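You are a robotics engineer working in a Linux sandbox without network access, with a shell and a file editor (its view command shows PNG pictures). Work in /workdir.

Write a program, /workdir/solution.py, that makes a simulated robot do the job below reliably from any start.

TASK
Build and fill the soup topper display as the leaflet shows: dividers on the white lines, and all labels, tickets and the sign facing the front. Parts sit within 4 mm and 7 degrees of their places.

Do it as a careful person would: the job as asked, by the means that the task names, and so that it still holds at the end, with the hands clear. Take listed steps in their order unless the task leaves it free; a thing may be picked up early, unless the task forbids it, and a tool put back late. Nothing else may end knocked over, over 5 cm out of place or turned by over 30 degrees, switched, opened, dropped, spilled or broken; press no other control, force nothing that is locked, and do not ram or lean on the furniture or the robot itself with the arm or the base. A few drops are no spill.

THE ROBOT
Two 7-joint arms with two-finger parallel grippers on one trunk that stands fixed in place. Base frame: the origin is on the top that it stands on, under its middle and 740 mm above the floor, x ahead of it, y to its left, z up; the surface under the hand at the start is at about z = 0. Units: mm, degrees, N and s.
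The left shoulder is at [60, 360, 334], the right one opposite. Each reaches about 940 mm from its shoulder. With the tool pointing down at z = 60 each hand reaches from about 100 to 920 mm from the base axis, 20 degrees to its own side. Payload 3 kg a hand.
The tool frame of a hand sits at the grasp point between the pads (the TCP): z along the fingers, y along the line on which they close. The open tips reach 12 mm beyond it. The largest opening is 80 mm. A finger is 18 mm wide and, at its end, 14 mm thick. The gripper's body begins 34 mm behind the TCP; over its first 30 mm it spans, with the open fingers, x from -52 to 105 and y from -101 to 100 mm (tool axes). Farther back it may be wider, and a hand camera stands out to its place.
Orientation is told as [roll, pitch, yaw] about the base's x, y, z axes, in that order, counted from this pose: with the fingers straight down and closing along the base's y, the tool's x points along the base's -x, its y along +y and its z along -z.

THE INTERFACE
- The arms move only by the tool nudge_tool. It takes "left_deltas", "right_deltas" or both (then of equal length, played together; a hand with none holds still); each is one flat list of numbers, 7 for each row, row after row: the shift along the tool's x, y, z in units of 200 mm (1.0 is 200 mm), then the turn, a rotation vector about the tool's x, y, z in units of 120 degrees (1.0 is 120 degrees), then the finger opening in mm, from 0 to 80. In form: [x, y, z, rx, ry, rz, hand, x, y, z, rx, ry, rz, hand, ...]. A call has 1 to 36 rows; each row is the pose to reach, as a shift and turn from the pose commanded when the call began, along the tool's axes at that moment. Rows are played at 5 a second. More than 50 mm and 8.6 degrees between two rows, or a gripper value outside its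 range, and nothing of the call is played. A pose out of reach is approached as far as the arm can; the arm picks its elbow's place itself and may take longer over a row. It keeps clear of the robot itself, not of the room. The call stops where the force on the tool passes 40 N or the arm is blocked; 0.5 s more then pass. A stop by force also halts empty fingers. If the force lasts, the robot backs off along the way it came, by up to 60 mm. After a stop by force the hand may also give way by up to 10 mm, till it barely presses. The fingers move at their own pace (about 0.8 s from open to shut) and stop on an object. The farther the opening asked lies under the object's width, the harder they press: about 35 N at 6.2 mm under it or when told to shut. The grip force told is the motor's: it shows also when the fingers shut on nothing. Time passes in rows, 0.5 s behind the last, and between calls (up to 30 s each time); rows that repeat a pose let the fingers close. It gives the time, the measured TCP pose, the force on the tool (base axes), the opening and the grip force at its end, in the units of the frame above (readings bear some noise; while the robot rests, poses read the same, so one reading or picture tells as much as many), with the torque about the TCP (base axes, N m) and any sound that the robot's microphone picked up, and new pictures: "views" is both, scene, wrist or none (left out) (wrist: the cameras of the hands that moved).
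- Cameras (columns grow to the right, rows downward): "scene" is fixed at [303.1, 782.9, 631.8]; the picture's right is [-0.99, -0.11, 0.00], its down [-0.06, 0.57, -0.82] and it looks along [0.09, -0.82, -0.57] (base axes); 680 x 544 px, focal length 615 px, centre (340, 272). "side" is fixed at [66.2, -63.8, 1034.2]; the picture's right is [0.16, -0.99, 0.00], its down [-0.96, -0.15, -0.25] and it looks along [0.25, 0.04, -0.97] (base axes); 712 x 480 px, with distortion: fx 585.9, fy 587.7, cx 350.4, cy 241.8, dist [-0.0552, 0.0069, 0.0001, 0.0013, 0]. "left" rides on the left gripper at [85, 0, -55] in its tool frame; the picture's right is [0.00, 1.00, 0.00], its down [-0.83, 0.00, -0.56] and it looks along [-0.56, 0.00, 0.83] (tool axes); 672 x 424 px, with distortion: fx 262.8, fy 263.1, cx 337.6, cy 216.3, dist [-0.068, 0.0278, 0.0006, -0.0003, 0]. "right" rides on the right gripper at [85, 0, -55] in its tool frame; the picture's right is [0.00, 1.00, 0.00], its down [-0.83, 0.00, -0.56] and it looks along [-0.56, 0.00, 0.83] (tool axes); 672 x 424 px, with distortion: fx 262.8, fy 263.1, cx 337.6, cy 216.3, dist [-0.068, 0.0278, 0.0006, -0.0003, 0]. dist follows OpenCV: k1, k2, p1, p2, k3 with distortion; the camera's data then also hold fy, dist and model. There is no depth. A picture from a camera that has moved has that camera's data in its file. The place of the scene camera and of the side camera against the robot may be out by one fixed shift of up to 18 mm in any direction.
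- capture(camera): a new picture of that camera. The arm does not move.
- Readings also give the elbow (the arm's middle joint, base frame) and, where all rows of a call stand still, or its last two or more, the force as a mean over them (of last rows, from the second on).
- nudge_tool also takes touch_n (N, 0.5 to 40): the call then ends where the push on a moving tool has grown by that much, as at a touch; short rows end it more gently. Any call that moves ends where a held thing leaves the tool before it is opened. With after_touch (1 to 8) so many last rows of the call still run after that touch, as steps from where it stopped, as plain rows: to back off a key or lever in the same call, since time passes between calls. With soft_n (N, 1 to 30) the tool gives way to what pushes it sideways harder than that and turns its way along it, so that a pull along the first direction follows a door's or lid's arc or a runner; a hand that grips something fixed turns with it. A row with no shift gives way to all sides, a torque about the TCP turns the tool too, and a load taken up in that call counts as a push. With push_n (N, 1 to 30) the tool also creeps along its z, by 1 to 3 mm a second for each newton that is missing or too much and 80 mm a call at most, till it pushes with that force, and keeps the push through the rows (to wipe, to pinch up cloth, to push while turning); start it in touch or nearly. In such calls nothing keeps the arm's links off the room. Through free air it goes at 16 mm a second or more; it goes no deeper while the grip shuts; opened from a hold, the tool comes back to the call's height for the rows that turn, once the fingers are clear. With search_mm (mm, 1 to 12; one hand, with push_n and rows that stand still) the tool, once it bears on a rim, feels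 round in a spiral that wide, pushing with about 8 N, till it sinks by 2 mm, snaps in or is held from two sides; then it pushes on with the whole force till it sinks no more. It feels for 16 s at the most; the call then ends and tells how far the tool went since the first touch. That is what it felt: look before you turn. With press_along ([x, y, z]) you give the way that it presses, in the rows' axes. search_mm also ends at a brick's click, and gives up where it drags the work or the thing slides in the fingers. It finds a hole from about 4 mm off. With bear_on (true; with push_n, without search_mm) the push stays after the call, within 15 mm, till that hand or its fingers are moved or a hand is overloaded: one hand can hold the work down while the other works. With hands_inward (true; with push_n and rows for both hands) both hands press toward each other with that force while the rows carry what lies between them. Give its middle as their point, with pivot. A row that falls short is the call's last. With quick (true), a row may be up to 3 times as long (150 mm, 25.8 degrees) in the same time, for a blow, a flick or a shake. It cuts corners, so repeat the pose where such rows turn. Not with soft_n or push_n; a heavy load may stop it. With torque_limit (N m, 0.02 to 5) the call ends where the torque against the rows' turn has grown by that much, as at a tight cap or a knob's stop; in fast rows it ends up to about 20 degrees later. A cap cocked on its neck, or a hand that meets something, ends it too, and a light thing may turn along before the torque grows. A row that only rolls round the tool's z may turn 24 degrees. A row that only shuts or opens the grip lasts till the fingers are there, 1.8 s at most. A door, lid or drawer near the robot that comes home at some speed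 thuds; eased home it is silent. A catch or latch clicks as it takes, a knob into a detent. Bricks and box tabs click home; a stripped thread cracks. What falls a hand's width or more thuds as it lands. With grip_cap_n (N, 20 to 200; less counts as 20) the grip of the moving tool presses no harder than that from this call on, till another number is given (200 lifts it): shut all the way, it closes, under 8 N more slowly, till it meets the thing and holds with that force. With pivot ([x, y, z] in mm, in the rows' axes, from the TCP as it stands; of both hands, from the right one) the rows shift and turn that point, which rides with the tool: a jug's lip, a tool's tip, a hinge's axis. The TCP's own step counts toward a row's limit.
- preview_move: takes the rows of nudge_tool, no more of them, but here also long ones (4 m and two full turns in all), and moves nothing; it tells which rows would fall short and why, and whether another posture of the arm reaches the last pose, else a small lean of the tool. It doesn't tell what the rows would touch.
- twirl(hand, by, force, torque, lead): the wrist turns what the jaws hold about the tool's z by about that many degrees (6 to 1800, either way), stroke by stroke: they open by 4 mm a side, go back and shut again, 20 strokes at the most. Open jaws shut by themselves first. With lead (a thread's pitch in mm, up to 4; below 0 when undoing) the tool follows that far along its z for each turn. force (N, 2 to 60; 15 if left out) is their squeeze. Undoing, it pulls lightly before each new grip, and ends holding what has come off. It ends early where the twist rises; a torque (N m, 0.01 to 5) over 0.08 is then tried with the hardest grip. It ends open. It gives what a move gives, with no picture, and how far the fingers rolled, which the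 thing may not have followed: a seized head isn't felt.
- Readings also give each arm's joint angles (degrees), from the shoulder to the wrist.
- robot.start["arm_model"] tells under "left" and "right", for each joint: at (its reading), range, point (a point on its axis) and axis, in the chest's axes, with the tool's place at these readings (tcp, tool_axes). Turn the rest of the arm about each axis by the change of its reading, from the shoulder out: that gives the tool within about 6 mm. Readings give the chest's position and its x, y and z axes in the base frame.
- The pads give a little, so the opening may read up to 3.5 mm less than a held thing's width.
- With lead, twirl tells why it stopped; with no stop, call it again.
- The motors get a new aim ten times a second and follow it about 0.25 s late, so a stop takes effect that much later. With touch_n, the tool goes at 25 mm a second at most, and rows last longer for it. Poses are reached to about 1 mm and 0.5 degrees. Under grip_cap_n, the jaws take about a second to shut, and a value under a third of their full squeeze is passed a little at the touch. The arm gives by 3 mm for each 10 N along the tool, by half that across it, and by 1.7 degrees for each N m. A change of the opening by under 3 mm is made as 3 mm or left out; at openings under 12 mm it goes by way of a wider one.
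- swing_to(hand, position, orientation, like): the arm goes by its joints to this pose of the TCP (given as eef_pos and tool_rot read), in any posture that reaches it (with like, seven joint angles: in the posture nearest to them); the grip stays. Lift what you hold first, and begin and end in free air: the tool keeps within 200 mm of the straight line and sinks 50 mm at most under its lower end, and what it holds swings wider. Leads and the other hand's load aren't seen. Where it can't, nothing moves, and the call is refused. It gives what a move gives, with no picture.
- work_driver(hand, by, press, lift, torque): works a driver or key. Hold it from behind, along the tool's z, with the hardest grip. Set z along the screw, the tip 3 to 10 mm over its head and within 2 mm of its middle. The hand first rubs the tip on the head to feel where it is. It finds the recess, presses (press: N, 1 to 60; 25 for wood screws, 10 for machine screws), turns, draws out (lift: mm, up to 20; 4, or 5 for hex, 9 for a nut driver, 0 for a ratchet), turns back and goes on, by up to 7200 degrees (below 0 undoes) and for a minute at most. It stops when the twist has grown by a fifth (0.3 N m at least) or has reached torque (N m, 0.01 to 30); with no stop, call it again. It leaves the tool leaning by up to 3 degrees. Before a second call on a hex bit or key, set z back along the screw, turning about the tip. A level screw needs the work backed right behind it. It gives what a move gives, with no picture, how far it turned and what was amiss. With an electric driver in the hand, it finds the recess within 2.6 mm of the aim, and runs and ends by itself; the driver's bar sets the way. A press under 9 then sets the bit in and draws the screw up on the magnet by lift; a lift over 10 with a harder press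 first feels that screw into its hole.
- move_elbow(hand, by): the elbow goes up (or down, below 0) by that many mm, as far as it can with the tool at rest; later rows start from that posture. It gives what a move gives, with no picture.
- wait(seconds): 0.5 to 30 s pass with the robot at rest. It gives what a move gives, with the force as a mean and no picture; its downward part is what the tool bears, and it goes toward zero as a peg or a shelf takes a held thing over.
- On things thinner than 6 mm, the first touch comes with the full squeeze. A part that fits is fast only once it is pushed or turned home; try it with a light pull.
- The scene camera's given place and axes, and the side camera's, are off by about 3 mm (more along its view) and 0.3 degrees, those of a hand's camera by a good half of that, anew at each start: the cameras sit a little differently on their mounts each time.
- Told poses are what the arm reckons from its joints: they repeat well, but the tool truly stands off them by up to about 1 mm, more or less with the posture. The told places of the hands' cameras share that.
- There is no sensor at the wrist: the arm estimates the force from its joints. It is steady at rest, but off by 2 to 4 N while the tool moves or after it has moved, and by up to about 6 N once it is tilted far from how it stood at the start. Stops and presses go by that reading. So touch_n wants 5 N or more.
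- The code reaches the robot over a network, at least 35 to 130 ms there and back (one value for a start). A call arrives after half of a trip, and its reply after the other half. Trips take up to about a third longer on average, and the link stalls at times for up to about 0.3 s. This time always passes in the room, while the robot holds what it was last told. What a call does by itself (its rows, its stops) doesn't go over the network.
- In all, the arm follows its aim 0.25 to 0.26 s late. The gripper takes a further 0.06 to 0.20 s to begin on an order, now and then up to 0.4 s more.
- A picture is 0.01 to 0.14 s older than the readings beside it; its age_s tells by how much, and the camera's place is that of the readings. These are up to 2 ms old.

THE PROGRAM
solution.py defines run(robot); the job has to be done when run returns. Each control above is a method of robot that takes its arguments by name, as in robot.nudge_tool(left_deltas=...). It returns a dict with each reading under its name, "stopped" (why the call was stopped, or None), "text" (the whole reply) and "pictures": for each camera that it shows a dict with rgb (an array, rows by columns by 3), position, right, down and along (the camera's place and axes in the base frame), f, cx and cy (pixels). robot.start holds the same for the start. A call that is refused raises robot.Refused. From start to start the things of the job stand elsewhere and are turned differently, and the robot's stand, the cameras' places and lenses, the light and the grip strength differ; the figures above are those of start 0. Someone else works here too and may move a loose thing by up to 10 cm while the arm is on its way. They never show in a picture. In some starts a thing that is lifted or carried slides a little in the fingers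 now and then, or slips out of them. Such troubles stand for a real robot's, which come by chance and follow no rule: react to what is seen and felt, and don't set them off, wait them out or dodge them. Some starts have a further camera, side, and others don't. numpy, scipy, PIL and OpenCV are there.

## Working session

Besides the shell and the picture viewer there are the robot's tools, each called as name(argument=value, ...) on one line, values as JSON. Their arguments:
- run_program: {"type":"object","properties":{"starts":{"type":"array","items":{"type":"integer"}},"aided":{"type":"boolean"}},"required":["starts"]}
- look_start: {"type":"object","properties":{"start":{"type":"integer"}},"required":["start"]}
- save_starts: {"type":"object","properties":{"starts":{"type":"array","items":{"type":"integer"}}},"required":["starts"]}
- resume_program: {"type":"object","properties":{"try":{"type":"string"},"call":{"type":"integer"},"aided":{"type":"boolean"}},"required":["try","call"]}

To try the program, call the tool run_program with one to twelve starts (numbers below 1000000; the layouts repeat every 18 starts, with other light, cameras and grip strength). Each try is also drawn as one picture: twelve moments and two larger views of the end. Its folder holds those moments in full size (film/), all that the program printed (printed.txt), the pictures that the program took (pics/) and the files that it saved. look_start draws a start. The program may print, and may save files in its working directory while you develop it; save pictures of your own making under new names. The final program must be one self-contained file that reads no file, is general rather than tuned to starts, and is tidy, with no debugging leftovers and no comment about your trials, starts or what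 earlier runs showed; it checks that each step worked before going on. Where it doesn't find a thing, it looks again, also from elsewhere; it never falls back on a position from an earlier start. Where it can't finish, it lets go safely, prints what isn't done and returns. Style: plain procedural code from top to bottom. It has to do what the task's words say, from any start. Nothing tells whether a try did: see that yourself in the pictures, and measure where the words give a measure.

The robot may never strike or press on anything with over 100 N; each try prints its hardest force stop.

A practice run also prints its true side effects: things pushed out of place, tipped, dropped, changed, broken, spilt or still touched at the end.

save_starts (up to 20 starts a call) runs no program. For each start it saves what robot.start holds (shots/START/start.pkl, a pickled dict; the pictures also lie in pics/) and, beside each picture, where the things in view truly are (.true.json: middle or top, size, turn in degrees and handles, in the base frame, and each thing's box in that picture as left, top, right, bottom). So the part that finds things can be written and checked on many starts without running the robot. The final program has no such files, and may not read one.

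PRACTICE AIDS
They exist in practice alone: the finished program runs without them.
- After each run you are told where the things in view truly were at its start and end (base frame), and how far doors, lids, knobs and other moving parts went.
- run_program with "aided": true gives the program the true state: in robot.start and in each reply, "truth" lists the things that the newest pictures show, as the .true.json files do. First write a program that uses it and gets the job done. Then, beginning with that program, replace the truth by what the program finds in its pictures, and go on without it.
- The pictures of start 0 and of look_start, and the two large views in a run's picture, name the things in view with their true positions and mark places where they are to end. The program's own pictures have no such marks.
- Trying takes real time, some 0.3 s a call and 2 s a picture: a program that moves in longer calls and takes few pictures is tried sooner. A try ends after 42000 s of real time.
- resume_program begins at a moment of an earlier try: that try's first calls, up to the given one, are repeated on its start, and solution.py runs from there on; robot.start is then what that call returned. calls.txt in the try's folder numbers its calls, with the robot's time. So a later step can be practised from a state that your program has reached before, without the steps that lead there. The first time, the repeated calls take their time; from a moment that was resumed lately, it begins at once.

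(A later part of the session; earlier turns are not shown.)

```bash
cd /workdir && cat dev/p3*.py dev/p4*.py
```

```text
# ---------------------------------------------------------------- moving the arms

SIDE = {"left": 1, "right": -1}
OTHER = {"left": "right", "right": "left"}


def tool_at(station):
    """Tool pose of a station: x, y, z, roll, pitch and a yaw that is not wrapped."""
    return frame(station[:3], station[3:]) @ DOWN


def tool_now(cell, hand):
    return tool_at([*cell.readings[hand + "_eef_pos"], *cell.readings[hand + "_tool_rot"]])


def joints_now(cell, hand):
    return np.array(cell.readings[hand + "_joint angles"])


def station_of(cell, hand, pose, roll_joint=-45.0):
    """The station of a tool pose whose yaw keeps the last joint nearest to the given angle."""
    angles = Rotation.from_matrix((pose @ DOWN)[:3, :3]).as_euler("xyz", degrees=True)
    outward = apply(pose, (0, 0, -200)) - cell.shoulder[hand]
    middle = np.degrees(np.arctan2(outward[1], outward[0])) + SIDE[hand] * roll_joint
    return np.r_[pose[:3, 3], angles[:2], middle + wrap(angles[2] - middle)]


def station_now(cell, hand):
    return station_of(cell, hand, tool_now(cell, hand), joints_now(cell, hand)[6])


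def between(stations, step, turn):
    """Stations along a path, without its first, no farther apart than step and turn."""
    path = []
    for a, b in zip(stations, stations[1:]):
        change = np.subtract(b, a)
        count = int(max(np.linalg.norm(change[:3]) / step, np.linalg.norm(change[3:] * (2, 1, 1)) / turn)) + 1
        path += [a + change * (k + 1) / count for k in range(count)]
    return path


def rows_for(cell, hand, path):
    back = np.linalg.inv(tool_now(cell, hand))
    rows = []
    for station in path:
        local = back @ tool_at(station)
        turn = Rotation.from_matrix(local[:3, :3]).as_rotvec(degrees=True)
        rows += [*local[:3, 3] / 200, *turn / 120, cell.opening[hand]]
    return {hand + "_deltas": [float(value) for value in rows]}


def move(cell, hand, stations, step=40.0, **options):
    """Go through the stations; True if the hand got to the last one without a stop."""
    cell.parked[hand] = False
    path = between([station_now(cell, hand), *stations], step, 7.5)
    path.append(path[-1])
    while path:
        count = len(path) if len(path) <= 22 else 20
        goal = tool_at(path[count - 1])
        leeway = 3 + 0.015 * gap(tool_now(cell, hand), goal)[0]
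        cell.readings = cell.robot.nudge_tool(**rows_for(cell, hand, path[:count]), **options)
        follow_load(cell, hand)
        shift, turn = gap(tool_now(cell, hand), goal)
        if cell.readings["stopped"] or shift > leeway or turn > 2.5:
            log("   move ended", hand, shift, turn, path[count - 1], joints_now(cell, hand), cell.readings[hand + "_ft_force"])  #dev
            return False
        path = path[count:]
    return True


def go(cell, hand, *tools, step=25):
    """A short straight move through tool poses."""
    joint = joints_now(cell, hand)[6]
    if not move(cell, hand, [station_of(cell, hand, tool, joint) for tool in tools], step):
        raise Setback("the " + hand + " hand was stopped")


def feel_to(cell, hand, tool, step, force=7):
    """Go to a tool pose, but stop at a touch; gives how far short of it the hand ends."""
    way = unit((tool - tool_now(cell, hand))[:3, 3])
    move(cell, hand, [station_of(cell, hand, tool, joints_now(cell, hand)[6])], step, touch_n=force)
    return (tool - tool_now(cell, hand))[:3, 3] @ way


def straight_down(cell, hand):
    """Which way is down, in the tool's axes."""
    return (-tool_now(cell, hand)[2, :3]).tolist()


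def held_by(cell, hand):
    return next((thing for thing in cell.things if thing.hand == hand), None)


def grips_well(cell, hand, grip):
    return max(0.6, grip.width - 5) < cell.readings[hand + "_grip_width"] < grip.width + 3


def follow_load(cell, hand):
    """Note where the hand has taken its load, and whether it still has it."""
    thing = held_by(cell, hand)
    if thing is not None:
        put(cell, thing, tool_now(cell, hand) @ thing.in_tool)
        if not grips_well(cell, hand, thing.grip) or "left the tool" in (cell.readings["stopped"] or ""):
            log("SLIP", thing.name, thing.pose[:3, 3], cell.readings[hand + "_grip_width"])  #dev
            lose(thing)
            raise Setback("the " + thing.name + " left the fingers")


def set_fingers(cell, hand, opening, **options):
    """Open or shut the fingers on the spot."""
    cell.opening[hand] = float(np.clip(opening, 0, 80))
    cell.readings = cell.robot.nudge_tool(**rows_for(cell, hand, [station_now(cell, hand)] * 3), **options)


def arm_model(start, hand):
    """An arm's joints and its tool, as they stand at the start, in the base frame."""
    told, chest = start["arm_model"][hand], frame(start["chest position"])
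    chest[:3, :3] = np.transpose(start["chest axes"])
    return Record(at=np.array(told["at"]), limits=np.transpose(told["range"]), points=apply(chest, told["point"]),
                  axes=unit(told["axis"] @ chest[:3, :3].T), tool=chest @ from_axes(told["tcp"], *told["tool_axes"][1:]))


def arm_pose(arm, angles):
    """The tool's pose at these joint angles, and the axis and the place of each joint."""
    links = np.tile(np.eye(4), (8, 1, 1))
    links[1:, :3, :3] = Rotation.from_rotvec(arm.axes * (angles - arm.at)[:, None], degrees=True).as_matrix()
    links[1:, :3, 3] = arm.points - np.einsum("kij,kj->ki", links[1:, :3, :3], arm.points)
    for k in range(1, 8):
        links[k] = links[k - 1] @ links[k]
    axes, points = [np.einsum("kij,kj->ki", links[:7, :3, :3], part) for part in (arm.axes, arm.points)]
    return links[7] @ arm.tool, axes, points + links[:7, :3, 3]


def elbow_limit(cell, hand):
    """The least y for an elbow, which keeps it off the wall on the right."""
    return min(bench(cell)[1][0] + 122, cell.readings[hand + "_elbow"][1] - 3)


def joints_for(cell, hand, angles, goal, free=np.ones(7)):
    """The nearest joint angles for a tool pose close by; None if out of reach or the elbow nears the wall."""
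    arm = cell.arm[hand]
    for _ in range(2):
        tool, axes, points = arm_pose(arm, angles)
        turn = Rotation.from_matrix(goal[:3, :3] @ tool[:3, :3].T).as_rotvec()
        error = np.r_[(goal - tool)[:3, 3] / 1000, turn]
        rates = np.c_[np.cross(axes, tool[:3, 3] - points) / 1000, axes].T * free
        wanted = angles + np.degrees(np.linalg.pinv(rates) @ error)
        rates[:, wanted != np.clip(wanted, *arm.limits)] = 0
        angles = np.clip(angles + np.degrees(np.linalg.pinv(rates) @ error), *arm.limits)
    if points[3, 1] < elbow_limit(cell, hand) or np.linalg.norm(error[:3]) > 0.02 or np.linalg.norm(turn) > 0.1:
        if free.all(): log("   arm cannot follow", hand, goal[:3, 3], np.int32(angles), points[3, 1])  #dev
        return None
    return angles


def arm_follows(cell, hand, stations):
    """Whether the arm, moving its joints as little as it can, gets along a way."""
    angles = joints_now(cell, hand)
    for station in between([station_now(cell, hand), *stations], 40, 10):
        angles = joints_for(cell, hand, angles, tool_at(station))
        if angles is None:
            return False
    return True


def in_reach(cell, hand, stations):
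    """Whether the arm can go through the stations, by our own reckoning and by the robot's."""
    if not arm_follows(cell, hand, stations):
        return False
    path = between([station_now(cell, hand), *stations], 400.0, 60.0)
    try:
        text = cell.robot.preview_move(**rows_for(cell, hand, path))["text"]
    except cell.robot.Refused:
        return False
    if "fall short" in text: log("   preview:", len(path), text[:170])  #dev
    return "fall short" not in text
# ---------------------------------------------------------------- seeing

STANDING = (25, 25, 0.8, 0.2, 0.2, 20)  # how far x, y, z and the three angles may be from the guess
BLUR = {"paper": 2.0, "white": 1.2}  # pixels: faint colours are taken from more of them


def grey_of(rgb):
    """The colour that grey has in a picture, which is mostly bench."""
    pixels = rgb[::4, ::4].reshape(-1, 3) + 1.0
    return np.median(pixels / pixels.mean(1, keepdims=True), 0)


def finger_solids(opening):
    """The parts of the hand that its camera sees."""
    inner = opening / 2
    return [box((-x, x), (side * (inner + y0), side * (inner + y1)), zs, step=100)
            for x, y0, y1, zs in ((10, 0, 15, (-9, 12.5)), (11, 3, 22, (-22, -8)), (12, 8, 30, (-40, -20)))
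            for side in (1, -1)] + [box((-16, 16), (-100, 100), (-70, -34), step=100)]


def told_camera(picture):
    camera = frame(picture["position"])
    camera[:3, :3] = Rotation.from_matrix(np.c_[picture["right"], picture["down"], picture["along"]]).as_matrix()
    return camera


def make_view(cell, hand, picture):
    told, opening = told_camera(picture), cell.readings[hand + "_grip_width"]
    grey = cell.grey.setdefault(hand, grey_of(picture["rgb"]))
    return Record(
        hand=hand, rgb=picture["rgb"], gain=np.float32(1 / (grey * np.median(picture["rgb"][::4, ::4]))),
        told=told, camera=told @ cell.correction[hand], tool=told @ np.linalg.inv(cell.mount[hand]),
        lens=(picture["f"], picture.get("fy", picture["f"]), picture["cx"] - 0.5, picture["cy"] - 0.5),
        dist=picture.get("dist", (0,) * 5), opening=opening, fingers=finger_solids(opening), evidence={})


def look(cell, hand):
    return make_view(cell, hand, cell.robot.capture(camera=hand)["pictures"][hand])


def project(view, points, camera=None):
    """Pixels of points in the base frame; points behind the camera land far outside."""
    camera = view.camera if camera is None else camera
    local = (points - camera[:3, 3]) @ camera[:3, :3]
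    depth = np.maximum(local[..., 2], 1e-3)
    x, y = np.clip(local[..., 0] / depth, -3, 3), np.clip(local[..., 1] / depth, -3, 3)
    (fx, fy, cx, cy), (k1, k2, p1, p2, k3) = view.lens, view.dist
    r = x * x + y * y
    scale = np.maximum(1 + r * (k1 + r * (k2 + r * k3)), 0.7)
    x, y = x * scale + 2 * p1 * x * y + p2 * (r + 2 * x * x), y * scale + p1 * (r + 2 * y * y) + 2 * p2 * x * y
    return np.stack([fx * x + cx, fy * y + cy], -1)


def sample(image, pixels, method=cv2.INTER_LINEAR):
    pixels = np.asarray(pixels, np.float32)
    return cv2.remap(image, pixels[..., 0], pixels[..., 1], method)


def evidence(view, kind):
    """For each pixel, from 0 to 1: how much it looks like the colour of that kind of thing."""
    colour = kind.colour
    if (colour, kind.fill) not in view.evidence:
        rgb = cv2.GaussianBlur(view.rgb * view.gain, (0, 0), BLUR.get(colour, 0.8))
        hue, saturation, value = cv2.split(cv2.cvtColor(rgb, cv2.COLOR_RGB2HSV))
        warmth = (rgb[..., 0] - rgb[..., 2]) / (value + 0.01)
        if colour in HUES:
            middle, leeway, least = HUES[colour]
            terms = [(leeway - np.abs(wrap(hue - middle))) / 4, (saturation - least) / 0.1, (value - 0.12) / 0.08]
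        elif colour == "paper":
            terms = [(warmth - 0.035) / 0.03, (0.16 - saturation) / 0.05, (value - 0.7) / 0.2]
        elif colour == "white":  # bright, or in shade warmer than the grey around it with its glow from other things
            grey = np.float32(saturation < 0.16)
            glow = cv2.blur(grey * np.maximum(warmth, 0), (121, 121)) / (cv2.blur(grey, (121, 121)) + 0.15)
            terms = [(warmth - glow - 0.018) / 0.02 + np.maximum(value - 1.35, 0) / 0.2,
                     (0.22 - saturation) / 0.08, (value - 0.4) / 0.2]
        else:
            around = cv2.morphologyEx(value, cv2.MORPH_CLOSE, np.ones((45, 45)))
            terms = [(0.72 - value / (around + 0.01)) / 0.2, (0.85 - value) / 0.2, (0.25 - saturation) / 0.1]
        found = np.uint8(255 * np.prod(np.clip(np.array(terms) + 0.5, 0, 1), 0))
        filled = cv2.getStructuringElement(cv2.MORPH_ELLIPSE, (kind.fill, kind.fill))
        view.evidence[colour, kind.fill] = cv2.morphologyEx(found, cv2.MORPH_CLOSE, filled)
    return view.evidence[colour, kind.fill] / np.float32(255)


def open_area(cell, view, thing, place):
    """1 where the picture can tell about a thing at that place, 0 where something else is in the way."""
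    area = np.ones(view.rgb.shape[:2], np.float32)
    area[-24:] = 0
    eye = view.camera[:3, 3]
    covers = [(view.fingers, view.tool)]
    for other in others(cell, thing, cell.base, cell.block):
        nearer = np.linalg.norm(apply(other.pose, other.kind.middle) - eye) < np.linalg.norm(place - eye)
        alike = other.kind.colour == thing.kind.colour or thing.kind is DIVIDER
        if alike or other.on is thing or (nearer and other is not cell.leaflet):
            covers.append((other.kind.solids, other.pose))
    for solids, pose in covers:
        for solid in solids:
            points = apply(pose, np.r_[solid.corners, solid.edges[:, :3]])
            points = points[(points - eye) @ view.camera[:3, 2] > 5]
            if len(points):
                hull = cv2.convexHull(np.int32(np.round(project(view, points))))
                cv2.fillConvexPoly(area, hull, 0)
                cv2.polylines(area, [hull], True, 0, 3)
    return area


def pixel_scale(view, points, normals):
    """How many pixels a square millimetre of surface covers at each point."""
    rays = view.camera[:3, 3] - points
    return np.maximum((rays * normals).sum(-1), 0) / np.linalg.norm(rays, axis=-1) ** 3 * view.lens[0] ** 2


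def coverage(views, images, kind, poses, count=600):
    """For each pose, the sum of the images over the pixels that the thing's colour would cover."""
    spots, turned = kind.spots[:count], poses[:, :3, :3].transpose(0, 2, 1)
    points, normals = spots[:, :3] @ turned + poses[:, None, :3, 3], spots[:, 3:6] @ turned
    total = sum(sample(image, project(view, points)) * pixel_scale(view, points, normals)
                for view, image in zip(views, images))
    return total @ spots[:, 6] * len(kind.spots) / len(spots)


def votes(cell, views, thing, place):
    """Images that are 1 on the thing's colour, -1 beside it, and 0 where nothing can be told."""
    return [(2 * evidence(view, thing.kind) - 1) * open_area(cell, view, thing, place) for view in views]


def colour_match(cell, views, thing, pose):
    """The share of the thing's pixels that have its colour, and how many pixels can be seen."""
    spots, found, seen = thing.kind.spots, 0.0, 0.0
    points, normals = apply(pose, spots[:, :3]), spots[:, 3:6] @ pose[:3, :3].T
    for view in views:
        pixels, area = project(view, points)[None], open_area(cell, view, thing, apply(pose, thing.kind.middle))
        sizes = spots[:, 6] * pixel_scale(view, points, normals) * sample(area, pixels)[0]
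        sizes *= in_sight(cell, view, thing, points)
        found, seen = found + sizes @ sample(evidence(view, thing.kind), pixels)[0], seen + sizes.sum()
    return found / max(seen, 1.0), seen


def climb(views, images, kind, pose, anchor, steps, rounds=3):
    """Shift and turn a pose about the anchor's axes, in ever finer steps, to the best coverage."""
    moves = grid(*[(0, -step, step) if step else (0,) for step in steps])
    for _ in range(rounds):
        for _ in range(8):
            shifts = frame(moves[:, :3], moves[:, 3:])
            poses = anchor @ shifts @ np.linalg.inv(anchor) @ pose
            scores = coverage(views, images, kind, poses)
            best = int(np.argmax(scores))
            pose, anchor = poses[best], anchor @ shifts[best]
            if best == 0:
                break
        moves = moves / 2
    return scores[best], pose


def best_turn(views, images, kind, pose):
    """The best of all turns of a thing about the vertical, each shifted to where it fits best."""
    for step in (max(8, kind.size.max() / 10), 3):
        centre = frame(apply(pose, kind.middle))
        moves = grid((0, -step, step), (0, -step, step), (0,), (0,), (0,), np.arange(0, 360, 15))
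        poses = centre @ frame(moves[:, :3], moves[:, 3:]) @ np.linalg.inv(centre) @ pose
        pose = poses[np.argmax(coverage(views, images, kind, poses))]
        score, pose = climb(views, images, kind, pose, frame(apply(pose, kind.middle)), (step, step, 0, 0, 0, 8), 2)
    return score, pose


def tumble(views, images, kind, pose, rounds):
    """Shift and turn a pose at random about some of its axes, ever less, to the best coverage."""
    chance, sizes = np.random.default_rng(1), np.array([6.0, 6, 6, 12, 12, 12])
    for _ in range(rounds):
        moves = chance.normal(size=(48, 6)) * sizes * (chance.random((48, 6)) < 0.4) * np.linspace(0, 1.5, 48)[:, None]
        poses = pose @ frame(kind.heart) @ frame(moves[:, :3], moves[:, 3:]) @ frame(-kind.heart)
        scores = coverage(views, images, kind, poses, 200)
        pose, sizes = poses[np.argmax(scores)], sizes * 0.95
    return scores.max(), pose


def likely_places(cell, views, thing, height, region, count):
    """The places in a region (least and most x and y) where the thing's colour gathers."""
    xs, ys = np.arange(*region[0], 5.0), np.arange(*region[1], 5.0)
    points = grid(xs, ys, (height,)).reshape(len(xs), len(ys), 3)
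    found, seen = 0, 0
    for view in views:
        area, pixels = open_area(cell, view, thing, view.camera[:3, 3]), project(view, points)
        found = found + sample(evidence(view, thing.kind) * area, pixels)
        seen = seen + sample(area, pixels)
    share = cv2.GaussianBlur(np.float32(found / (seen + 0.5)), (0, 0), np.median(thing.kind.size) / 20)
    peaks = np.argwhere((share >= cv2.dilate(share, np.ones((7, 7)))) & (share > 0.08))
    return [points[i, j] for i, j in sorted(peaks, key=lambda p: -share[p[0], p[1]])[:count]]


def hidden(eye, points, solids, pose, grow):
    """Which points lie behind one of the solids, as seen from the eye."""
    eye, rays = (eye - pose[:3, 3]) @ pose[:3, :3], (points - eye) @ pose[:3, :3]
    covered = np.zeros(len(points), bool)
    for solid in solids:
        normals = solid.planes[:, :3]
        rate = rays @ normals.T
        rate[np.abs(rate) < 1e-9] = 1e-9
        reach = (solid.planes[:, 3] + grow - normals @ eye) / rate
        covered |= np.where(rate < 0, reach, 0).max(1) < np.minimum(np.where(rate > 0, reach, 1).min(1), 1)
    return covered


def in_sight(cell, view, thing, points):
    """Which points of a thing are in the picture, with nothing else before them."""
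    height, width = view.rgb.shape[:2]
    pixels = project(view, points)
    keep = (pixels > 6).all(1) & (pixels < (width - 6, height - 8)).all(1)
    covers = [(view.fingers, view.tool, 0.5)] + [(other.kind.solids, other.pose, 1.2) for other in others(cell, thing)]
    for solids, place, grow in covers:
        keep[keep] = ~hidden(view.camera[:3, 3], points[keep], solids, place, grow)
    return keep


def print_misfit(cell, views, thing, pose):
    """By how much the ink on a thing's front and back differs from the ink that this pose would show."""
    (x0, x1, y0, y1, z0, z1), error, total = thing.kind.bounds[0], 0.0, 50.0
    across, up = grid(np.linspace(-0.42, 0.42, 22), np.linspace(0.04, 0.96, 40)).T
    for side, patches in zip((-1, 1), thing.kind.prints):
        points = apply(pose, np.c_[np.full(len(up), side * x1), across * (y1 - y0), z0 + up * (z1 - z0)])
        wanted = np.zeros(len(up))
        for half, low, high, density in patches:
            wanted[(np.abs(across) < half) & (up > low) & (up < high)] = density
        for view in views:
            ray = view.camera[:3, 3] - points.mean(0)
            facing = side * pose[:3, 0] @ unit(ray)
            keep = in_sight(cell, view, thing, points)
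            if facing > 0.25 and (keep & (wanted == 0)).sum() > 60:
                colours = sample(view.rgb * view.gain, project(view, points[keep])[None])[0]
                plain = np.median(colours[wanted[keep] == 0], 0)
                ink = np.clip(1.5 * np.abs(colours - plain).sum(1) / (plain.sum() + 0.3), 0, 1)
                weight = (facing * 200 / np.linalg.norm(ray)) ** 2
                error += weight * np.sum((ink - wanted[keep]) ** 2 - (ink - ink.mean()) ** 2)
                total += weight * keep.sum()
    return error / total


def outline(cell, view, thing, pose):
    """The edge points of a thing that the view can show, each with its lit side to the left.

    Of a held thing, which is close to the camera, the creases between its faces count too."""
    edges, eye = thing.kind.edges.copy(), view.camera[:3, 3]
    points = apply(pose, edges[:, :3])
    rays = unit(eye - points) @ pose[:3, :3]
    first = ((edges[:, 6:9] * rays).sum(1) > 0.02) & (edges[:, 12] > 0)
    second = ((edges[:, 9:12] * rays).sum(1) > 0.02) & (edges[:, 13] > 0)
    crease = first & second & ((edges[:, 6:9] * edges[:, 9:12]).sum(1) < 0.5) & (thing.hand == view.hand)
    upper = edges[:, 9:12] @ pose[2, :3] > edges[:, 6:9] @ pose[2, :3]
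    edges[np.where(crease, upper, second), 3:6] *= -1
    keep = (first != second) | crease
    keep[keep] = ~hidden(eye, points[keep], thing.kind.solids, pose, -0.5)
    keep[keep] = in_sight(cell, view, thing, points[keep])
    return edges[keep]


def edge_normals(view, edges, pose):
    points = apply(pose, edges[:, :3])
    pixels = project(view, points)
    along = unit(project(view, points + 0.1 * edges[:, 3:6] @ pose[:3, :3].T) - pixels)
    return pixels, along, np.c_[-along[:, 1], along[:, 0]]


def edge_slopes(view, edges, pose, offsets):
    """How steeply the tint falls off at each offset, in steps of half a pixel, across each edge point."""
    pixels, along, normal = edge_normals(view, edges, pose)
    lines = pixels[:, None] + normal[:, None] * offsets[None, :, None]
    image = view.rgb * view.gain
    profile = sum(sample(image, lines + k * along[:, None], cv2.INTER_CUBIC) for k in (-1, 0, 1)) / 3
    return pixels, normal, -2 * gaussian_filter1d((profile * edges[:, None, 14:17]).sum(-1), 1.2, axis=1, order=1)


def edge_weights(slope):
    """From 0 to 1: how much of an edge a slope is; one that is darker on its lit side counts half."""
    return np.clip(slope / 0.1, 0, 1) + np.clip(-slope / 0.2, 0, 0.5)


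def find_edges(view, edges, pose, reach, either=False):
    """Search across each edge point; gives the pixels found, the normals there and their weights.

    With either, edges that are darker on their lit side are found too."""
    offsets = np.arange(-reach - 2.5, reach + 2.51, 0.5)
    pixels, normal, slope = edge_slopes(view, edges, pose, offsets)
    size = np.maximum(slope, -0.5 * slope) if either else slope
    peaks = np.where(size >= maximum_filter1d(size, 3, axis=1), size, 0)
    best = (peaks * np.exp(-0.5 * (offsets / reach) ** 2))[:, 4:-4].argmax(1) + 4
    rows = np.arange(len(edges))
    before, peak, after = size[rows, best - 1], peaks[rows, best], size[rows, best + 1]
    offset = offsets[best] + np.clip(0.25 * (before - after) / np.minimum(before - 2 * peak + after, -1e-6), -0.3, 0.3)
    return pixels + normal * offset[:, None], normal, np.where(peak > 0.025, edge_weights(slope[rows, best]), 0)


def fit(cell, views, thing, guess, spread, anchor=None, reaches=(6, 4, 2.5, 1.5, 1.5), start=np.zeros(6)):
    """Fit a thing's edges to the pictures; gives its pose and the share of its edges that were found.

    spread tells how far it may be from the guess, along and about the axes of the anchor.
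    A seventh unknown is by how many pixels blur makes the lit faces swell."""
    anchor = frame(guess[:3, 3]) if anchor is None else anchor
    local = np.linalg.inv(anchor) @ guess
    state, prior, support = np.r_[start, 0.0], 1 / np.square([*spread, 0.5]), 0.0
    for k, reach in enumerate(reaches):
        trials = state[:6] + np.r_[np.zeros((1, 6)), 0.01 * np.eye(6)]
        trials = anchor @ frame(trials[:, :3], trials[:, 3:]) @ local
        if k % 2 == 0:
            outlines = [(view, outline(cell, view, thing, trials[0])) for view in views]
            outlines = [(view, edges) for view, edges in outlines if len(edges)]
        if sum(len(edges) for _, edges in outlines) < 6:
            return guess, 0.0
        errors, weights = [], []
        for view, edges in outlines:
            pixels, normal, weight = find_edges(view, edges, trials[0], reach, thing.hand == view.hand)
            errors.append([((project(view, apply(trial, edges[:, :3])) - pixels) * normal).sum(1) for trial in trials])
            weights.append(weight)
        errors, weights = np.hstack(errors), np.concatenate(weights)
        slopes = np.c_[(errors[1:] - errors[0]).T / 0.01, np.ones(len(weights))]
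        errors, step = errors[0] + state[6], np.zeros(7)
        for scale in (reach, reach / 2, reach / 4, reach / 4):
            trust = weights / (1 + ((errors + slopes @ step) / scale) ** 2) / 0.5 ** 2
            step = -np.linalg.solve(slopes.T * trust @ slopes + np.diag(prior), slopes.T * trust @ errors + prior * state)
        state += step
        worth = np.concatenate([edges[:, 17] for _, edges in outlines])
        support = (worth * np.minimum(1.2 * weights, 1)) @ (np.abs(errors + slopes @ step) < 1) / worth.sum()
    fit.swell = state[6]  #dev
    return anchor @ frame(state[:3], state[3:6]) @ local, support


def edge_scores(view, edges, guess, anchor, moves):
    """For shifts and turns about the anchor's axes: how well each edge point then meets an edge of the picture."""
    offsets = np.arange(-70, 70.1, 0.5)
    pixels, normal, slope = edge_slopes(view, edges, guess, offsets)
    strength = gaussian_filter1d(edge_weights(slope), 2.5, axis=1)
    poses = anchor @ frame(moves[:, :3], moves[:, 3:]) @ np.linalg.inv(anchor) @ guess
    moved = project(view, edges[:, :3] @ poses[:, :3, :3].transpose(0, 2, 1) + poses[:, None, :3, 3])
    index = np.clip(np.round(2 * (((moved - pixels) * normal).sum(-1) - offsets[0])), 0, len(offsets) - 1)
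    return strength[np.arange(len(edges)), index.astype(int)]


def best_shifts(cell, view, thing, guess, axes):
    """The few of a grid of shifts and turns at which a thing's edges meet the picture's best."""
    edges, moves, best = outline(cell, view, thing, guess), grid(*axes), []
    if len(edges) < 6:
        return moves[:1]
    scores = edge_scores(view, edges, guess, guess, moves) @ edges[:, 17]
    for _ in range(3):
        best.append(moves[np.argmax(scores)])
        scores[np.linalg.norm(moves - best[-1], axis=1) < 3] = 0
    return best


def search(cell, views, thing, region, count):
    """The upright pose on the bench that explains the pictures best."""
    best = (0.0, None)
    height = np.average(thing.kind.spots[:, 2], weights=thing.kind.spots[:, 6])
    for place in likely_places(cell, views, thing, height, region, count):
        images, pose = votes(cell, views, thing, place), frame((*place[:2], 0))
        if thing.kind is LEAFLET:
            found = climb(views, images, thing.kind, pose, frame(place), (30, 30, 0, 0, 0, 6), 4)
        else:
            found = best_turn(views, images, thing.kind, pose)
        best = max(best, found, key=lambda pair: pair[0])
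    return best[1]


def same_place(kind, first, second):
    """Whether a thing's coloured part takes up about the same room in two poses."""
    first, second = [apply(pose, kind.solids[0].corners) for pose in (first, second)]
    return cKDTree(first).query(second)[0].max() < 8


def search_all_ways(cell, views, thing, region, guesses):
    """The few poses, standing, lying or leaning, in which a thing covers its colour in the pictures best."""
    kind, starts = thing.kind, list(guesses)
    turns = np.tile(np.eye(4), (500, 1, 1))
    turns[:, :3, :3] = Rotation.random(500, 2).as_matrix()
    turns = turns @ frame(-kind.heart)
    for height in (5, 20, 35, 55, 80, 110):
        for place in likely_places(cell, views, thing, height, region, 2):
            poses = frame(place) @ turns
            scores = coverage(views, votes(cell, views, thing, place), kind, poses, 100)
            starts += list(poses[np.argsort(-scores)[:2]])
    for rounds, count in ((8, 10), (30, 5)):
        found = [tumble(views, votes(cell, views, thing, apply(pose, kind.heart)), kind, pose, rounds)
                 for pose in starts]
        starts = []
        for score, pose in sorted(found, key=lambda pair: -pair[0]):
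            if score > 0 and len(starts) < count and not any(same_place(kind, pose, other) for other in starts):
                starts.append(pose)
    return starts
```

```bash
cd /workdir && cat dev/p5*.py; cat dev/p6*.py | head -150
```

```text
# ---------------------------------------------------------------- keeping clear of things

SAG = 12.0  # a load may hang this much lower than it is known to


def hand_bounds(opening):
    """Boxes around the hand in the tool frame, each with the margin that it keeps."""
    rows = [(-22, 22, -101, 101, -80, -34, 5), (-31, 31, -101, 101, -112, -65, 5),  # body
            (-52, -20, -18, 18, -82, -45, 3), (72, 112, -20, 20, -85, -48, 5), (25, 95, -14, 14, -115, -70, 5),
            (-46, 46, -90, 90, -155, -110, 5), (-52, 52, -52, 52, -290, -150, 5)]  # wrist
    for side in (1, -1):
        for x, y0, y1, z0, z1 in ((9, 0, 14, -8, 12), (10, 2, 20, -21, -8), (11, 6, 26, -34, -21)):
            rows.append((-x, x, *sorted(side * (opening / 2 + y) for y in (y0, y1)), z0, z1, 1))
    return np.array(rows, float)


@lru_cache
def hand_model(opening):
    """The hand as a thing, for the other one to keep clear of."""
    return model(None, (160, 200, 300), [box(*row[:6].reshape(3, 2), step=6) for row in hand_bounds(opening)])


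def box_distance(points, bounds):
    """Distance of each box from each point; below 0 inside."""
    bounds = np.float32(bounds)
    x, y, z = [np.maximum(bounds[:, 2 * k, None] - along, along - bounds[:, 2 * k + 1, None])
               for k, along in enumerate(np.float32(points.T))]
    outside = np.sqrt(np.maximum(x, 0) ** 2 + np.maximum(y, 0) ** 2 + np.maximum(z, 0) ** 2)
    return outside + np.minimum(np.maximum(np.maximum(x, y), z), 0)


def points_within(scene, pose, low, high):
    """The scene's points that lie in a box, in the frame of the pose, and the things that they belong to."""
    x, y, z = local = pose[:3, :3].T @ scene.points.T - (pose[:3, 3] @ pose[:3, :3])[:, None]
    near = (x > low[0]) & (x < high[0]) & (y > low[1]) & (y < high[1]) & (z > low[2]) & (z < high[2])
    return local[:, near].T, scene.owners[near]


def forearm(cell, hand, tool):
    """Points along the forearm, with the elbow up."""
    joint, axis = apply(tool, (0, 0, -207)), tool[:3, 2]
    back = cell.shoulder[hand] + (0, 0, 300) - joint
    wrist = joint + 88 * unit(back - axis * (back @ axis))
    out = wrist - cell.shoulder[hand]
    length = np.linalg.norm(out)
    along = np.clip((length ** 2 + 327 ** 2 - 393 ** 2) / (2 * length), -327, 327)
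    up = unit(np.array([0, 0, 1.0]) - unit(out) * unit(out)[2])
    elbow = cell.shoulder[hand] + unit(out) * along + up * np.sqrt(327 ** 2 - along ** 2)
    return wrist + np.outer((0, 0.2, 0.4), elbow - wrist)


def obstacles(cell, *but, more=()):
    """The surface points of all that stands about, and the thing that each belongs to."""
    things = [*others(cell, *but), *more]
    points = np.vstack([apply(thing.pose, thing.kind.cloud) for thing in things])
    owners = np.repeat(np.arange(len(things)), [len(thing.kind.cloud) for thing in things])
    tall = (points[:, 2] > 110) & np.array([thing.kind is not ARM_FOOT for thing in things])[owners]
    return Record(things=things, points=np.asfortranarray(points), owners=owners, tall=points[tall], tall_owners=owners[tall])


def load_room(scene, kind, pose):
    """How far a thing at that pose is from all else."""
    points = points_within(scene, pose, *span(kind.middle, kind.size + 60))[0]
    floor = apply(pose, np.vstack([solid.corners for solid in kind.solids]))[:, 2].min()
    return min(floor, box_distance(points, kind.bounds).min(initial=30))


def hand_room(cell, scene, hand, tool, opening):
    """How much room the hand has to each thing of the scene, and last to the bench and its walls."""
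    bounds = hand_bounds(opening)
    room = np.full(len(scene.things) + 1, 30.0)
    points, owners = points_within(scene, tool, (-85, -135, -320), (145, 135, 45))
    np.minimum.at(room, owners, (box_distance(points, bounds) - bounds[:, 6:]).min(0))
    np.minimum.at(room, scene.tall_owners, cdist(forearm(cell, hand, tool), scene.tall).min(0) - 68)
    middles = apply(tool, (bounds[:, 0:6:2] + bounds[:, 1:6:2]) / 2)
    halves = (bounds[:, 1:6:2] - bounds[:, 0:6:2]) / 2 @ np.abs(tool[:3, :3]).T + bounds[:, 6:]
    (_, back), (right, _) = bench(cell)
    room[-1] = min(30, (middles - halves)[:, 2].min(), back - 8 - (middles + halves)[:, 0].max(),
                   (middles - halves)[:, 1].min() - right - 8)
    return room


def foot_room(cell, tool):
    """How far a hand's body and camera are from the axis of the nearer arm's foot."""
    feet = np.array([(*shoulder[:2], tool[2, 3] - back * tool[2, 2])
                     for shoulder in cell.shoulder.values() for back in (50, 100)])
    if np.linalg.norm(feet - tool[:3, 3], axis=1).min() > 280:
        return 150.0
    return float(box_distance((feet - tool[:3, 3]) @ tool[:3, :3], hand_bounds(0)[:4]).min())


def hands_clear(still, opening, tool, other_opening):
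    """Whether a hand can come straight in to a tool pose, and the still one then draw straight back."""
    bounds, cloud = hand_bounds(other_opening), hand_model(round(opening)).cloud
    for back, other_back in ((0, 0), (0, 20), (0, 45), (20, 0), (45, 0)):
        local = np.linalg.inv(tool @ frame((0, 0, -other_back))) @ still @ frame((0, 0, -back))
        if (box_distance(apply(local, cloud), bounds) - bounds[:, 6:]).min() < 2:
            return False
    return True


def room_at(cell, scene, hand, station, opening, load=None):
    """The least room of the hand and of its load, which is a kind and its pose in the tool."""
    tool = tool_at(station)
    room = hand_room(cell, scene, hand, tool, opening).min()
    return room if load is None else min(room, load_room(scene, load[0], raised(tool @ load[1], -SAG / 2)))


def safe_height(cell):
    """How high an empty hand travels: higher while a thing may be anywhere."""
    return 190 if any(thing.pose is None for thing in cell.things) else 140


def pushed_out(cell, hand, station, reach):
    """The station moved away from the mast and the arms' feet, to where the hand can turn freely."""
    station, own, other = np.array(station, float), cell.shoulder[hand][:2], cell.shoulder[OTHER[hand]][:2]
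    for centre, least, most in [(np.zeros(2), 200, None), (other, 250, None), (own, reach, 730)] * 3:
        away = station[:2] - centre
        station[:2] = centre + unit(away) * np.clip(np.linalg.norm(away), least, most)
    return station


def bowed(cell, hand, start, end, reach=330):
    """Stations from near one station to near another, which keep at least that reach from the shoulder."""
    start, end = [pushed_out(cell, hand, station, reach) for station in (start, end)]
    return [pushed_out(cell, hand, start + (end - start) * k / 3, reach) for k in range(4)]


def route(cell, scene, hand, start, end, opening, load=None, reach=330):
    """The lowest clear way from one station to another, as stations without the first; or None."""
    ends = [room_at(cell, scene, hand, station, opening, load) for station in (start, end)]
    if ends[1] < -3:
        return None
    far = np.linalg.norm(start[:3] - end[:3]) > 60 or np.abs(start[3:] - end[3:]).max() > 20
    lowest = max(min(start[2], end[2]), safe_height(cell) if load is None and far else 0)
    for height in lowest + np.array([0, 15, 30, 50, 75, 100, 135, 175, 220, 280]):
        ups = [np.r_[station[:2], max(station[2], height), station[3:]] for station in (start, end)]
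        middle = bowed(cell, hand, *ups, reach) if far else ups
        for way in ([*middle, end], [ups[0], *middle, ups[1], end]):
            for station in between([start, *way], 14, 7):
                needed = min(12, *(min(room - 1, 4) + max(0, np.linalg.norm(station[:2] - at[:2]) - 15) / 5
                                   for room, at in zip(ends, (start, end))))
                if room_at(cell, scene, hand, station, opening, load) < needed:
                    break
            else:
                return way
    return None


def unwind(cell, hand, room):
    """Bring an arm that has wound itself up back to a posture with its elbow up, in swings that the room allows."""
    arm, third = cell.arm[hand], np.eye(7)[2]
    for _ in range(4):
        now = joints_now(cell, hand)
        tool, angles = arm_pose(arm, now)[0], now
        while abs(angles[2]) > 3:
            trial = joints_for(cell, hand, angles - 3 * third * np.sign(angles), tool, 1 - third)
            if (trial is None or np.abs(trial - arm.limits).min() < min(2, np.abs(now - arm.limits).min())
                    or np.dot(gap(tool, arm_pose(arm, (trial + now) / 2)[0]), (1, 3)) > room - 8):
                break
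            angles = trial
        if abs(angles[2] - now[2]) > 12:
            with suppress(cell.robot.Refused):
                cell.readings = cell.robot.swing_to(hand=hand, position=cell.readings[hand + "_eef_pos"],
                                                    orientation=cell.readings[hand + "_tool_rot"], like=angles.tolist())
            follow_load(cell, hand)
            log("   unwound", np.int32(now), np.int32(angles), np.int32(joints_now(cell, hand)), "room", room)  #dev
        if abs(joints_now(cell, hand)[2] - now[2]) < 6:
            break


def surroundings(cell, hand):
    """What a hand has to keep clear of, how wide its fingers stand, and its load."""
    thing, other = held_by(cell, hand), OTHER[hand]
    beside = new_thing("hand", hand_model(round(cell.readings[other + "_grip_width"])), tool_now(cell, other))
    return (obstacles(cell, thing, more=[] if cell.parked[other] else [beside]),
            max(cell.opening[hand], cell.readings[hand + "_grip_width"]), thing and (thing.kind, thing.in_tool))


def way_to(cell, hand, end, onward=()):
    """A clear way that the arm can follow, with what it holds, to a station and on through others; or None."""
    if any(np.linalg.norm(end - vain) < 8 for vain in cell.stopped[hand]):
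        return None
    scene, opening, load = surroundings(cell, hand)
    if cell.parked[OTHER[hand]]:
        unwind(cell, hand, room_at(cell, scene, hand, station_now(cell, hand), opening, load))
    for reach in (330, 450, 550):
        way = route(cell, scene, hand, station_now(cell, hand), end, opening, load, reach)
        if way is not None and in_reach(cell, hand, [*way, *onward]):
            return way
    return None


def swing_home(cell, hand):
    """Take an arm that has no way on back to its first posture by its joints, rising till that swing is clear."""
    arm, start = cell.arm[hand], cell.robot.start
    for _ in range(4):
        (scene, opening, load), now = surroundings(cell, hand), joints_now(cell, hand)
        poses = [arm_pose(arm, now + (arm.at - now) * share) for share in np.linspace(0, 1, 30)]
        if all(room_at(cell, scene, hand, station_of(cell, hand, tool), opening, load) > 15
               and joints[3, 1] > elbow_limit(cell, hand) for tool, _, joints in poses):
            cell.readings = cell.robot.swing_to(hand=hand, position=start[hand + "_eef_pos"],
                                                orientation=start[hand + "_tool_rot"], like=arm.at.tolist())
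            cell.parked[hand] = False
            follow_load(cell, hand)
            log("  SWUNG", hand, np.int32(now), np.int32(joints_now(cell, hand)))  #dev
            return
        higher = station_now(cell, hand) + (0, 0, 60, 0, 0, 0)
        if not (higher[2] < 480 and room_at(cell, scene, hand, higher, opening, load) > 5
                and in_reach(cell, hand, [higher]) and move(cell, hand, [higher])):
            return


def travel(cell, hand, end, onward=()):
    """Take the hand, with what it holds, to a station, but only if it can then go on through the onward ones."""
    way = way_to(cell, hand, np.array(end, float), onward)
    if way is None:
        raise NoWay("there is no clear way for the " + hand + " hand")
    if not move(cell, hand, way, step=30 if held_by(cell, hand) else 45):
        cell.stopped[hand].append(way[-1])
        raise Setback("the " + hand + " hand was stopped on its way")


def park(cell, hand):
    """Take a hand out of the other one's way; an arm that cannot rise at once first goes aside."""
    if not cell.parked[hand]:
        (_, back), (right, _) = bench(cell)
        spots = {"left": (320, 680, 430, 0, 0, 40), "right": (min(600, back - 130), right + 170, 500, 0, 0, 0)}
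        try:
            travel(cell, hand, spots[hand])
        except NoWay:
            cell.stopped[hand] = [end for end in cell.stopped[hand] if end[2] < 400]
            travel(cell, hand, (min(540, back - 200), 250 * SIDE[hand], 340, 0, 0, 0))
            travel(cell, hand, spots[hand])
        cell.parked[hand] = True


def take_over(cell, hand):
    park(cell, OTHER[hand])
    cell.working = hand


def draw_up(cell):
    """Raise hands that are low: straight up, else drawn back along the fingers or away from the robot."""
    for hand in SIDE:
        now, height = station_now(cell, hand), safe_height(cell) + 10
        if now[2] < height - 13:
            up, back = np.r_[now[:2], height, now[3:]], np.r_[apply(tool_at(now), (0, 0, -40)), now[3:]]
            out = pushed_out(cell, hand, up, 400)
            ways = [[up], [back, np.r_[back[:2], up[2:]]], [now + (0, 0, 40, 0, 0, 0), out], [back, out], [back]]
            with suppress(Setback):
                move(cell, hand, next((way for way in ways if in_reach(cell, hand, way)), [up]), 20)
# ---------------------------------------------------------------- finding the things

SURVEY = {"left": [(430, 280, 400, 0, 30, 0), (420, 190, 380, 0, 10, -90)],
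          "right": [(430, -280, 400, 0, 30, 0), (420, -200, 380, 0, 15, 90), (490, -220, 355, 0, 10, 160)]}
SECOND_SURVEY = {"left": [(480, 200, 420, 0, 20, -140), (430, 120, 420, 0, 35, -30)],
                 "right": [(430, -120, 420, 0, 35, 30), (430, -300, 400, 0, 20, -70)]}


def bench(cell):
    """Least and most x and y of the bench that the base stands on."""
    x, y = cell.bench_middle
    return (max(x + FRONT_EDGE, 0), x + BACK_WALL), (y + RIGHT_WALL, y + LEFT_EDGE)


def around(cell, point, reach):
    return [(max(low, middle - reach), min(high, middle + reach)) for middle, (low, high) in zip(point, bench(cell))]


def first_look(cell, stations):
    """Pictures from high above, taken before anything is known of the bench."""
    views = []
    for hand in SIDE:
        for station in stations[hand]:
            if move(cell, hand, [np.array(station, float)]):
                views.append(look(cell, hand))
        move(cell, hand, [np.array([450, 340 * SIDE[hand], 420, 0, 0, 0], float)])
        calibrate(cell, hand, [view for view in views if view.hand == hand])
    return views


def calibrate(cell, hand, views):
    """Find how the hand's camera truly sits, from where its pictures show the finger pads."""
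    found = []
    for view in views:
        pads = new_thing("pads", Record(edges=pad_edges(view.opening), solids=[]))
        bare = Record(**{**vars(view), "fingers": [], "camera": view.told})
        pose, support = fit(cell, [bare], pads, view.tool, (3, 3, 4, 0.01, 0.01, 0.3), view.told, (14, 7, 3, 2, 1.5))
        change = np.linalg.inv(view.told) @ view.tool @ np.linalg.inv(pose) @ view.told
        log("  pads", hand, np.round(vec(change), 2).tolist(), "%.2f" % support)  #dev
        if support > 0.4:
            found.append(np.r_[change[:3, 3], Rotation.from_matrix(change[:3, :3]).as_rotvec(degrees=True)])
    if found:
        cell.correction[hand] = frame(*np.median(found, 0).reshape(2, 3))
    for view in views:
        view.camera = view.told @ cell.correction[hand]


def fit_base(cell, views, guess, spread=STANDING):
    pose, support = fit(cell, views, cell.base, guess, spread, reaches=(3, 2, 1.5))
    if support < 0.55:
        known, cell.base.pose = cell.base.pose, None
        rough = fit(cell, views, new_thing("plate", PLATE), guess, STANDING, reaches=(14, 9, 5, 3))[0]
        cell.base.pose = known
        return max((pose, support), fit(cell, views, cell.base, rough, spread, reaches=(3, 2, 1.5)),
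                   key=lambda pair: pair[1])
    return pose, support


def find_base(cell, views):
    plate = new_thing("plate", PLATE)
    rough = search(cell, views, plate, ((120, 700), (-400, 400)), count=3)
    if rough is None or colour_match(cell, views, plate, rough)[0] < 0.6:
        return None
    turns = [rough @ frame(angles=(0, 0, turn)) for turn in (0, 90, 180, 270)]
    return level(max((fit_base(cell, views, turn) for turn in turns), key=lambda pair: pair[1])[0])


def find_block(cell, views):
    rough = search(cell, views, cell.block, bench(cell), count=2)
    if rough is None or colour_match(cell, views, cell.block, rough)[0] < 0.6:
        return None
    pose = level(fit(cell, views, cell.block, rough, STANDING, reaches=(10, 6, 4, 2.5, 2))[0])
    ways = pose @ FLIPS[:2]
    if cell.block.last_pose is not None:
        return min(ways, key=lambda way: gap(way, cell.block.last_pose)[1])
    sign = new_thing("sign", SIGN)
    return max(ways, key=lambda way: colour_match(cell, views, sign, way @ STAND)[0])


def find_leaflet(cell, views):
    rough = search(cell, views, cell.leaflet, bench(cell), count=3)
    if rough is None or colour_match(cell, views, cell.leaflet, rough)[0] < 0.6:
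        return None
    return level(fit(cell, views, cell.leaflet, rough, STANDING, reaches=(20, 14, 8, 4, 3))[0])


def find_furniture(cell, views):
    """Look in the pictures for the base, the leaflet and the block; True if none is lost any more."""
    for thing, finder in ((cell.base, find_base), (cell.leaflet, find_leaflet), (cell.block, find_block)):
        if thing.pose is None:
            pose = finder(cell, views)
            if pose is None:
                return False
            put(cell, thing, pose)
            log("  found", thing.name, pose[:3, 3], yaw(pose))  #dev
        if cell.bench_middle is None:
            cell.bench_middle = cell.base.pose[:2, 3].copy()
    return True


def stock_block(cell, views):
    """Note the parts that stand in the block's holders; the tickets are told by their colours."""
    parts = [(new_thing("divider", DIVIDER), place) for place in RAILS] + [(new_thing("sign", SIGN), STAND)]
    tickets = [new_thing(colour + " ticket", kind) for colour, kind in TICKETS.items()]
    matches = [[colour_match(cell, views, ticket, cell.block.pose @ holder)[0] for holder in HOLDERS]
               for ticket in tickets]
    parts += [(tickets[i], HOLDERS[j]) for i, j in zip(*linear_sum_assignment(matches, maximize=True))]
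    log("  tickets", np.round(matches, 2).tolist())  #dev
    for thing, place in parts:
        thing.on, thing.place = cell.block, place
        put(cell, thing, cell.block.pose @ place)
        cell.things.append(thing)


def find_standing(cell, views, thing):
    """Look in the pictures for a product that stands somewhere on the bench."""
    pose = search(cell, views, thing, bench(cell), count=3)
    match, seen = (0, 0) if pose is None else colour_match(cell, views, thing, pose)
    if match > 0.65 and seen > 80:
        thing.views = list(views)
        put(cell, thing, level(fit(cell, views, thing, pose, STANDING, reaches=(3, 2, 2))[0]))
        log("  found", thing.name, pose[:3, 3], yaw(pose), "match %.2f" % match, int(seen), err(cell, thing, thing.pose))  #dev


def take_stock(cell):
    """Find everything at the start; False if the base, the leaflet or the block is not to be seen."""
    views = []
    for stations in (SURVEY, SECOND_SURVEY):
        views += first_look(cell, stations)
        if find_furniture(cell, views):
            if not any(thing.on is cell.block for thing in cell.things):
                stock_block(cell, views)
            for thing in cell.things:
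                if thing.pose is None:
                    find_standing(cell, views, thing)
            if all(thing.pose is not None for thing in cell.things):
                break
    return cell.block.pose is not None


def view_from(cell, target, bearing):
    """A close picture of a point by the working hand, which looks along the bearing; or None."""
    hand = cell.working
    for pitch, nearest in ((-12, 250), (10, 250), (35, 290)):
        turned = frame(angles=(0, pitch, bearing)) @ DOWN
        camera = turned @ cell.mount[hand]
        distance = max(nearest, (safe_height(cell) + camera[2, 3] - target[2]) / -camera[2, 2])
        tool = frame(target - apply(camera, (0, 0, distance))) @ turned
        if strain(cell, hand, tool) < np.inf and hand_room(cell, obstacles(cell), hand, tool, 80).min() > 10:
            with suppress(NoWay):
```

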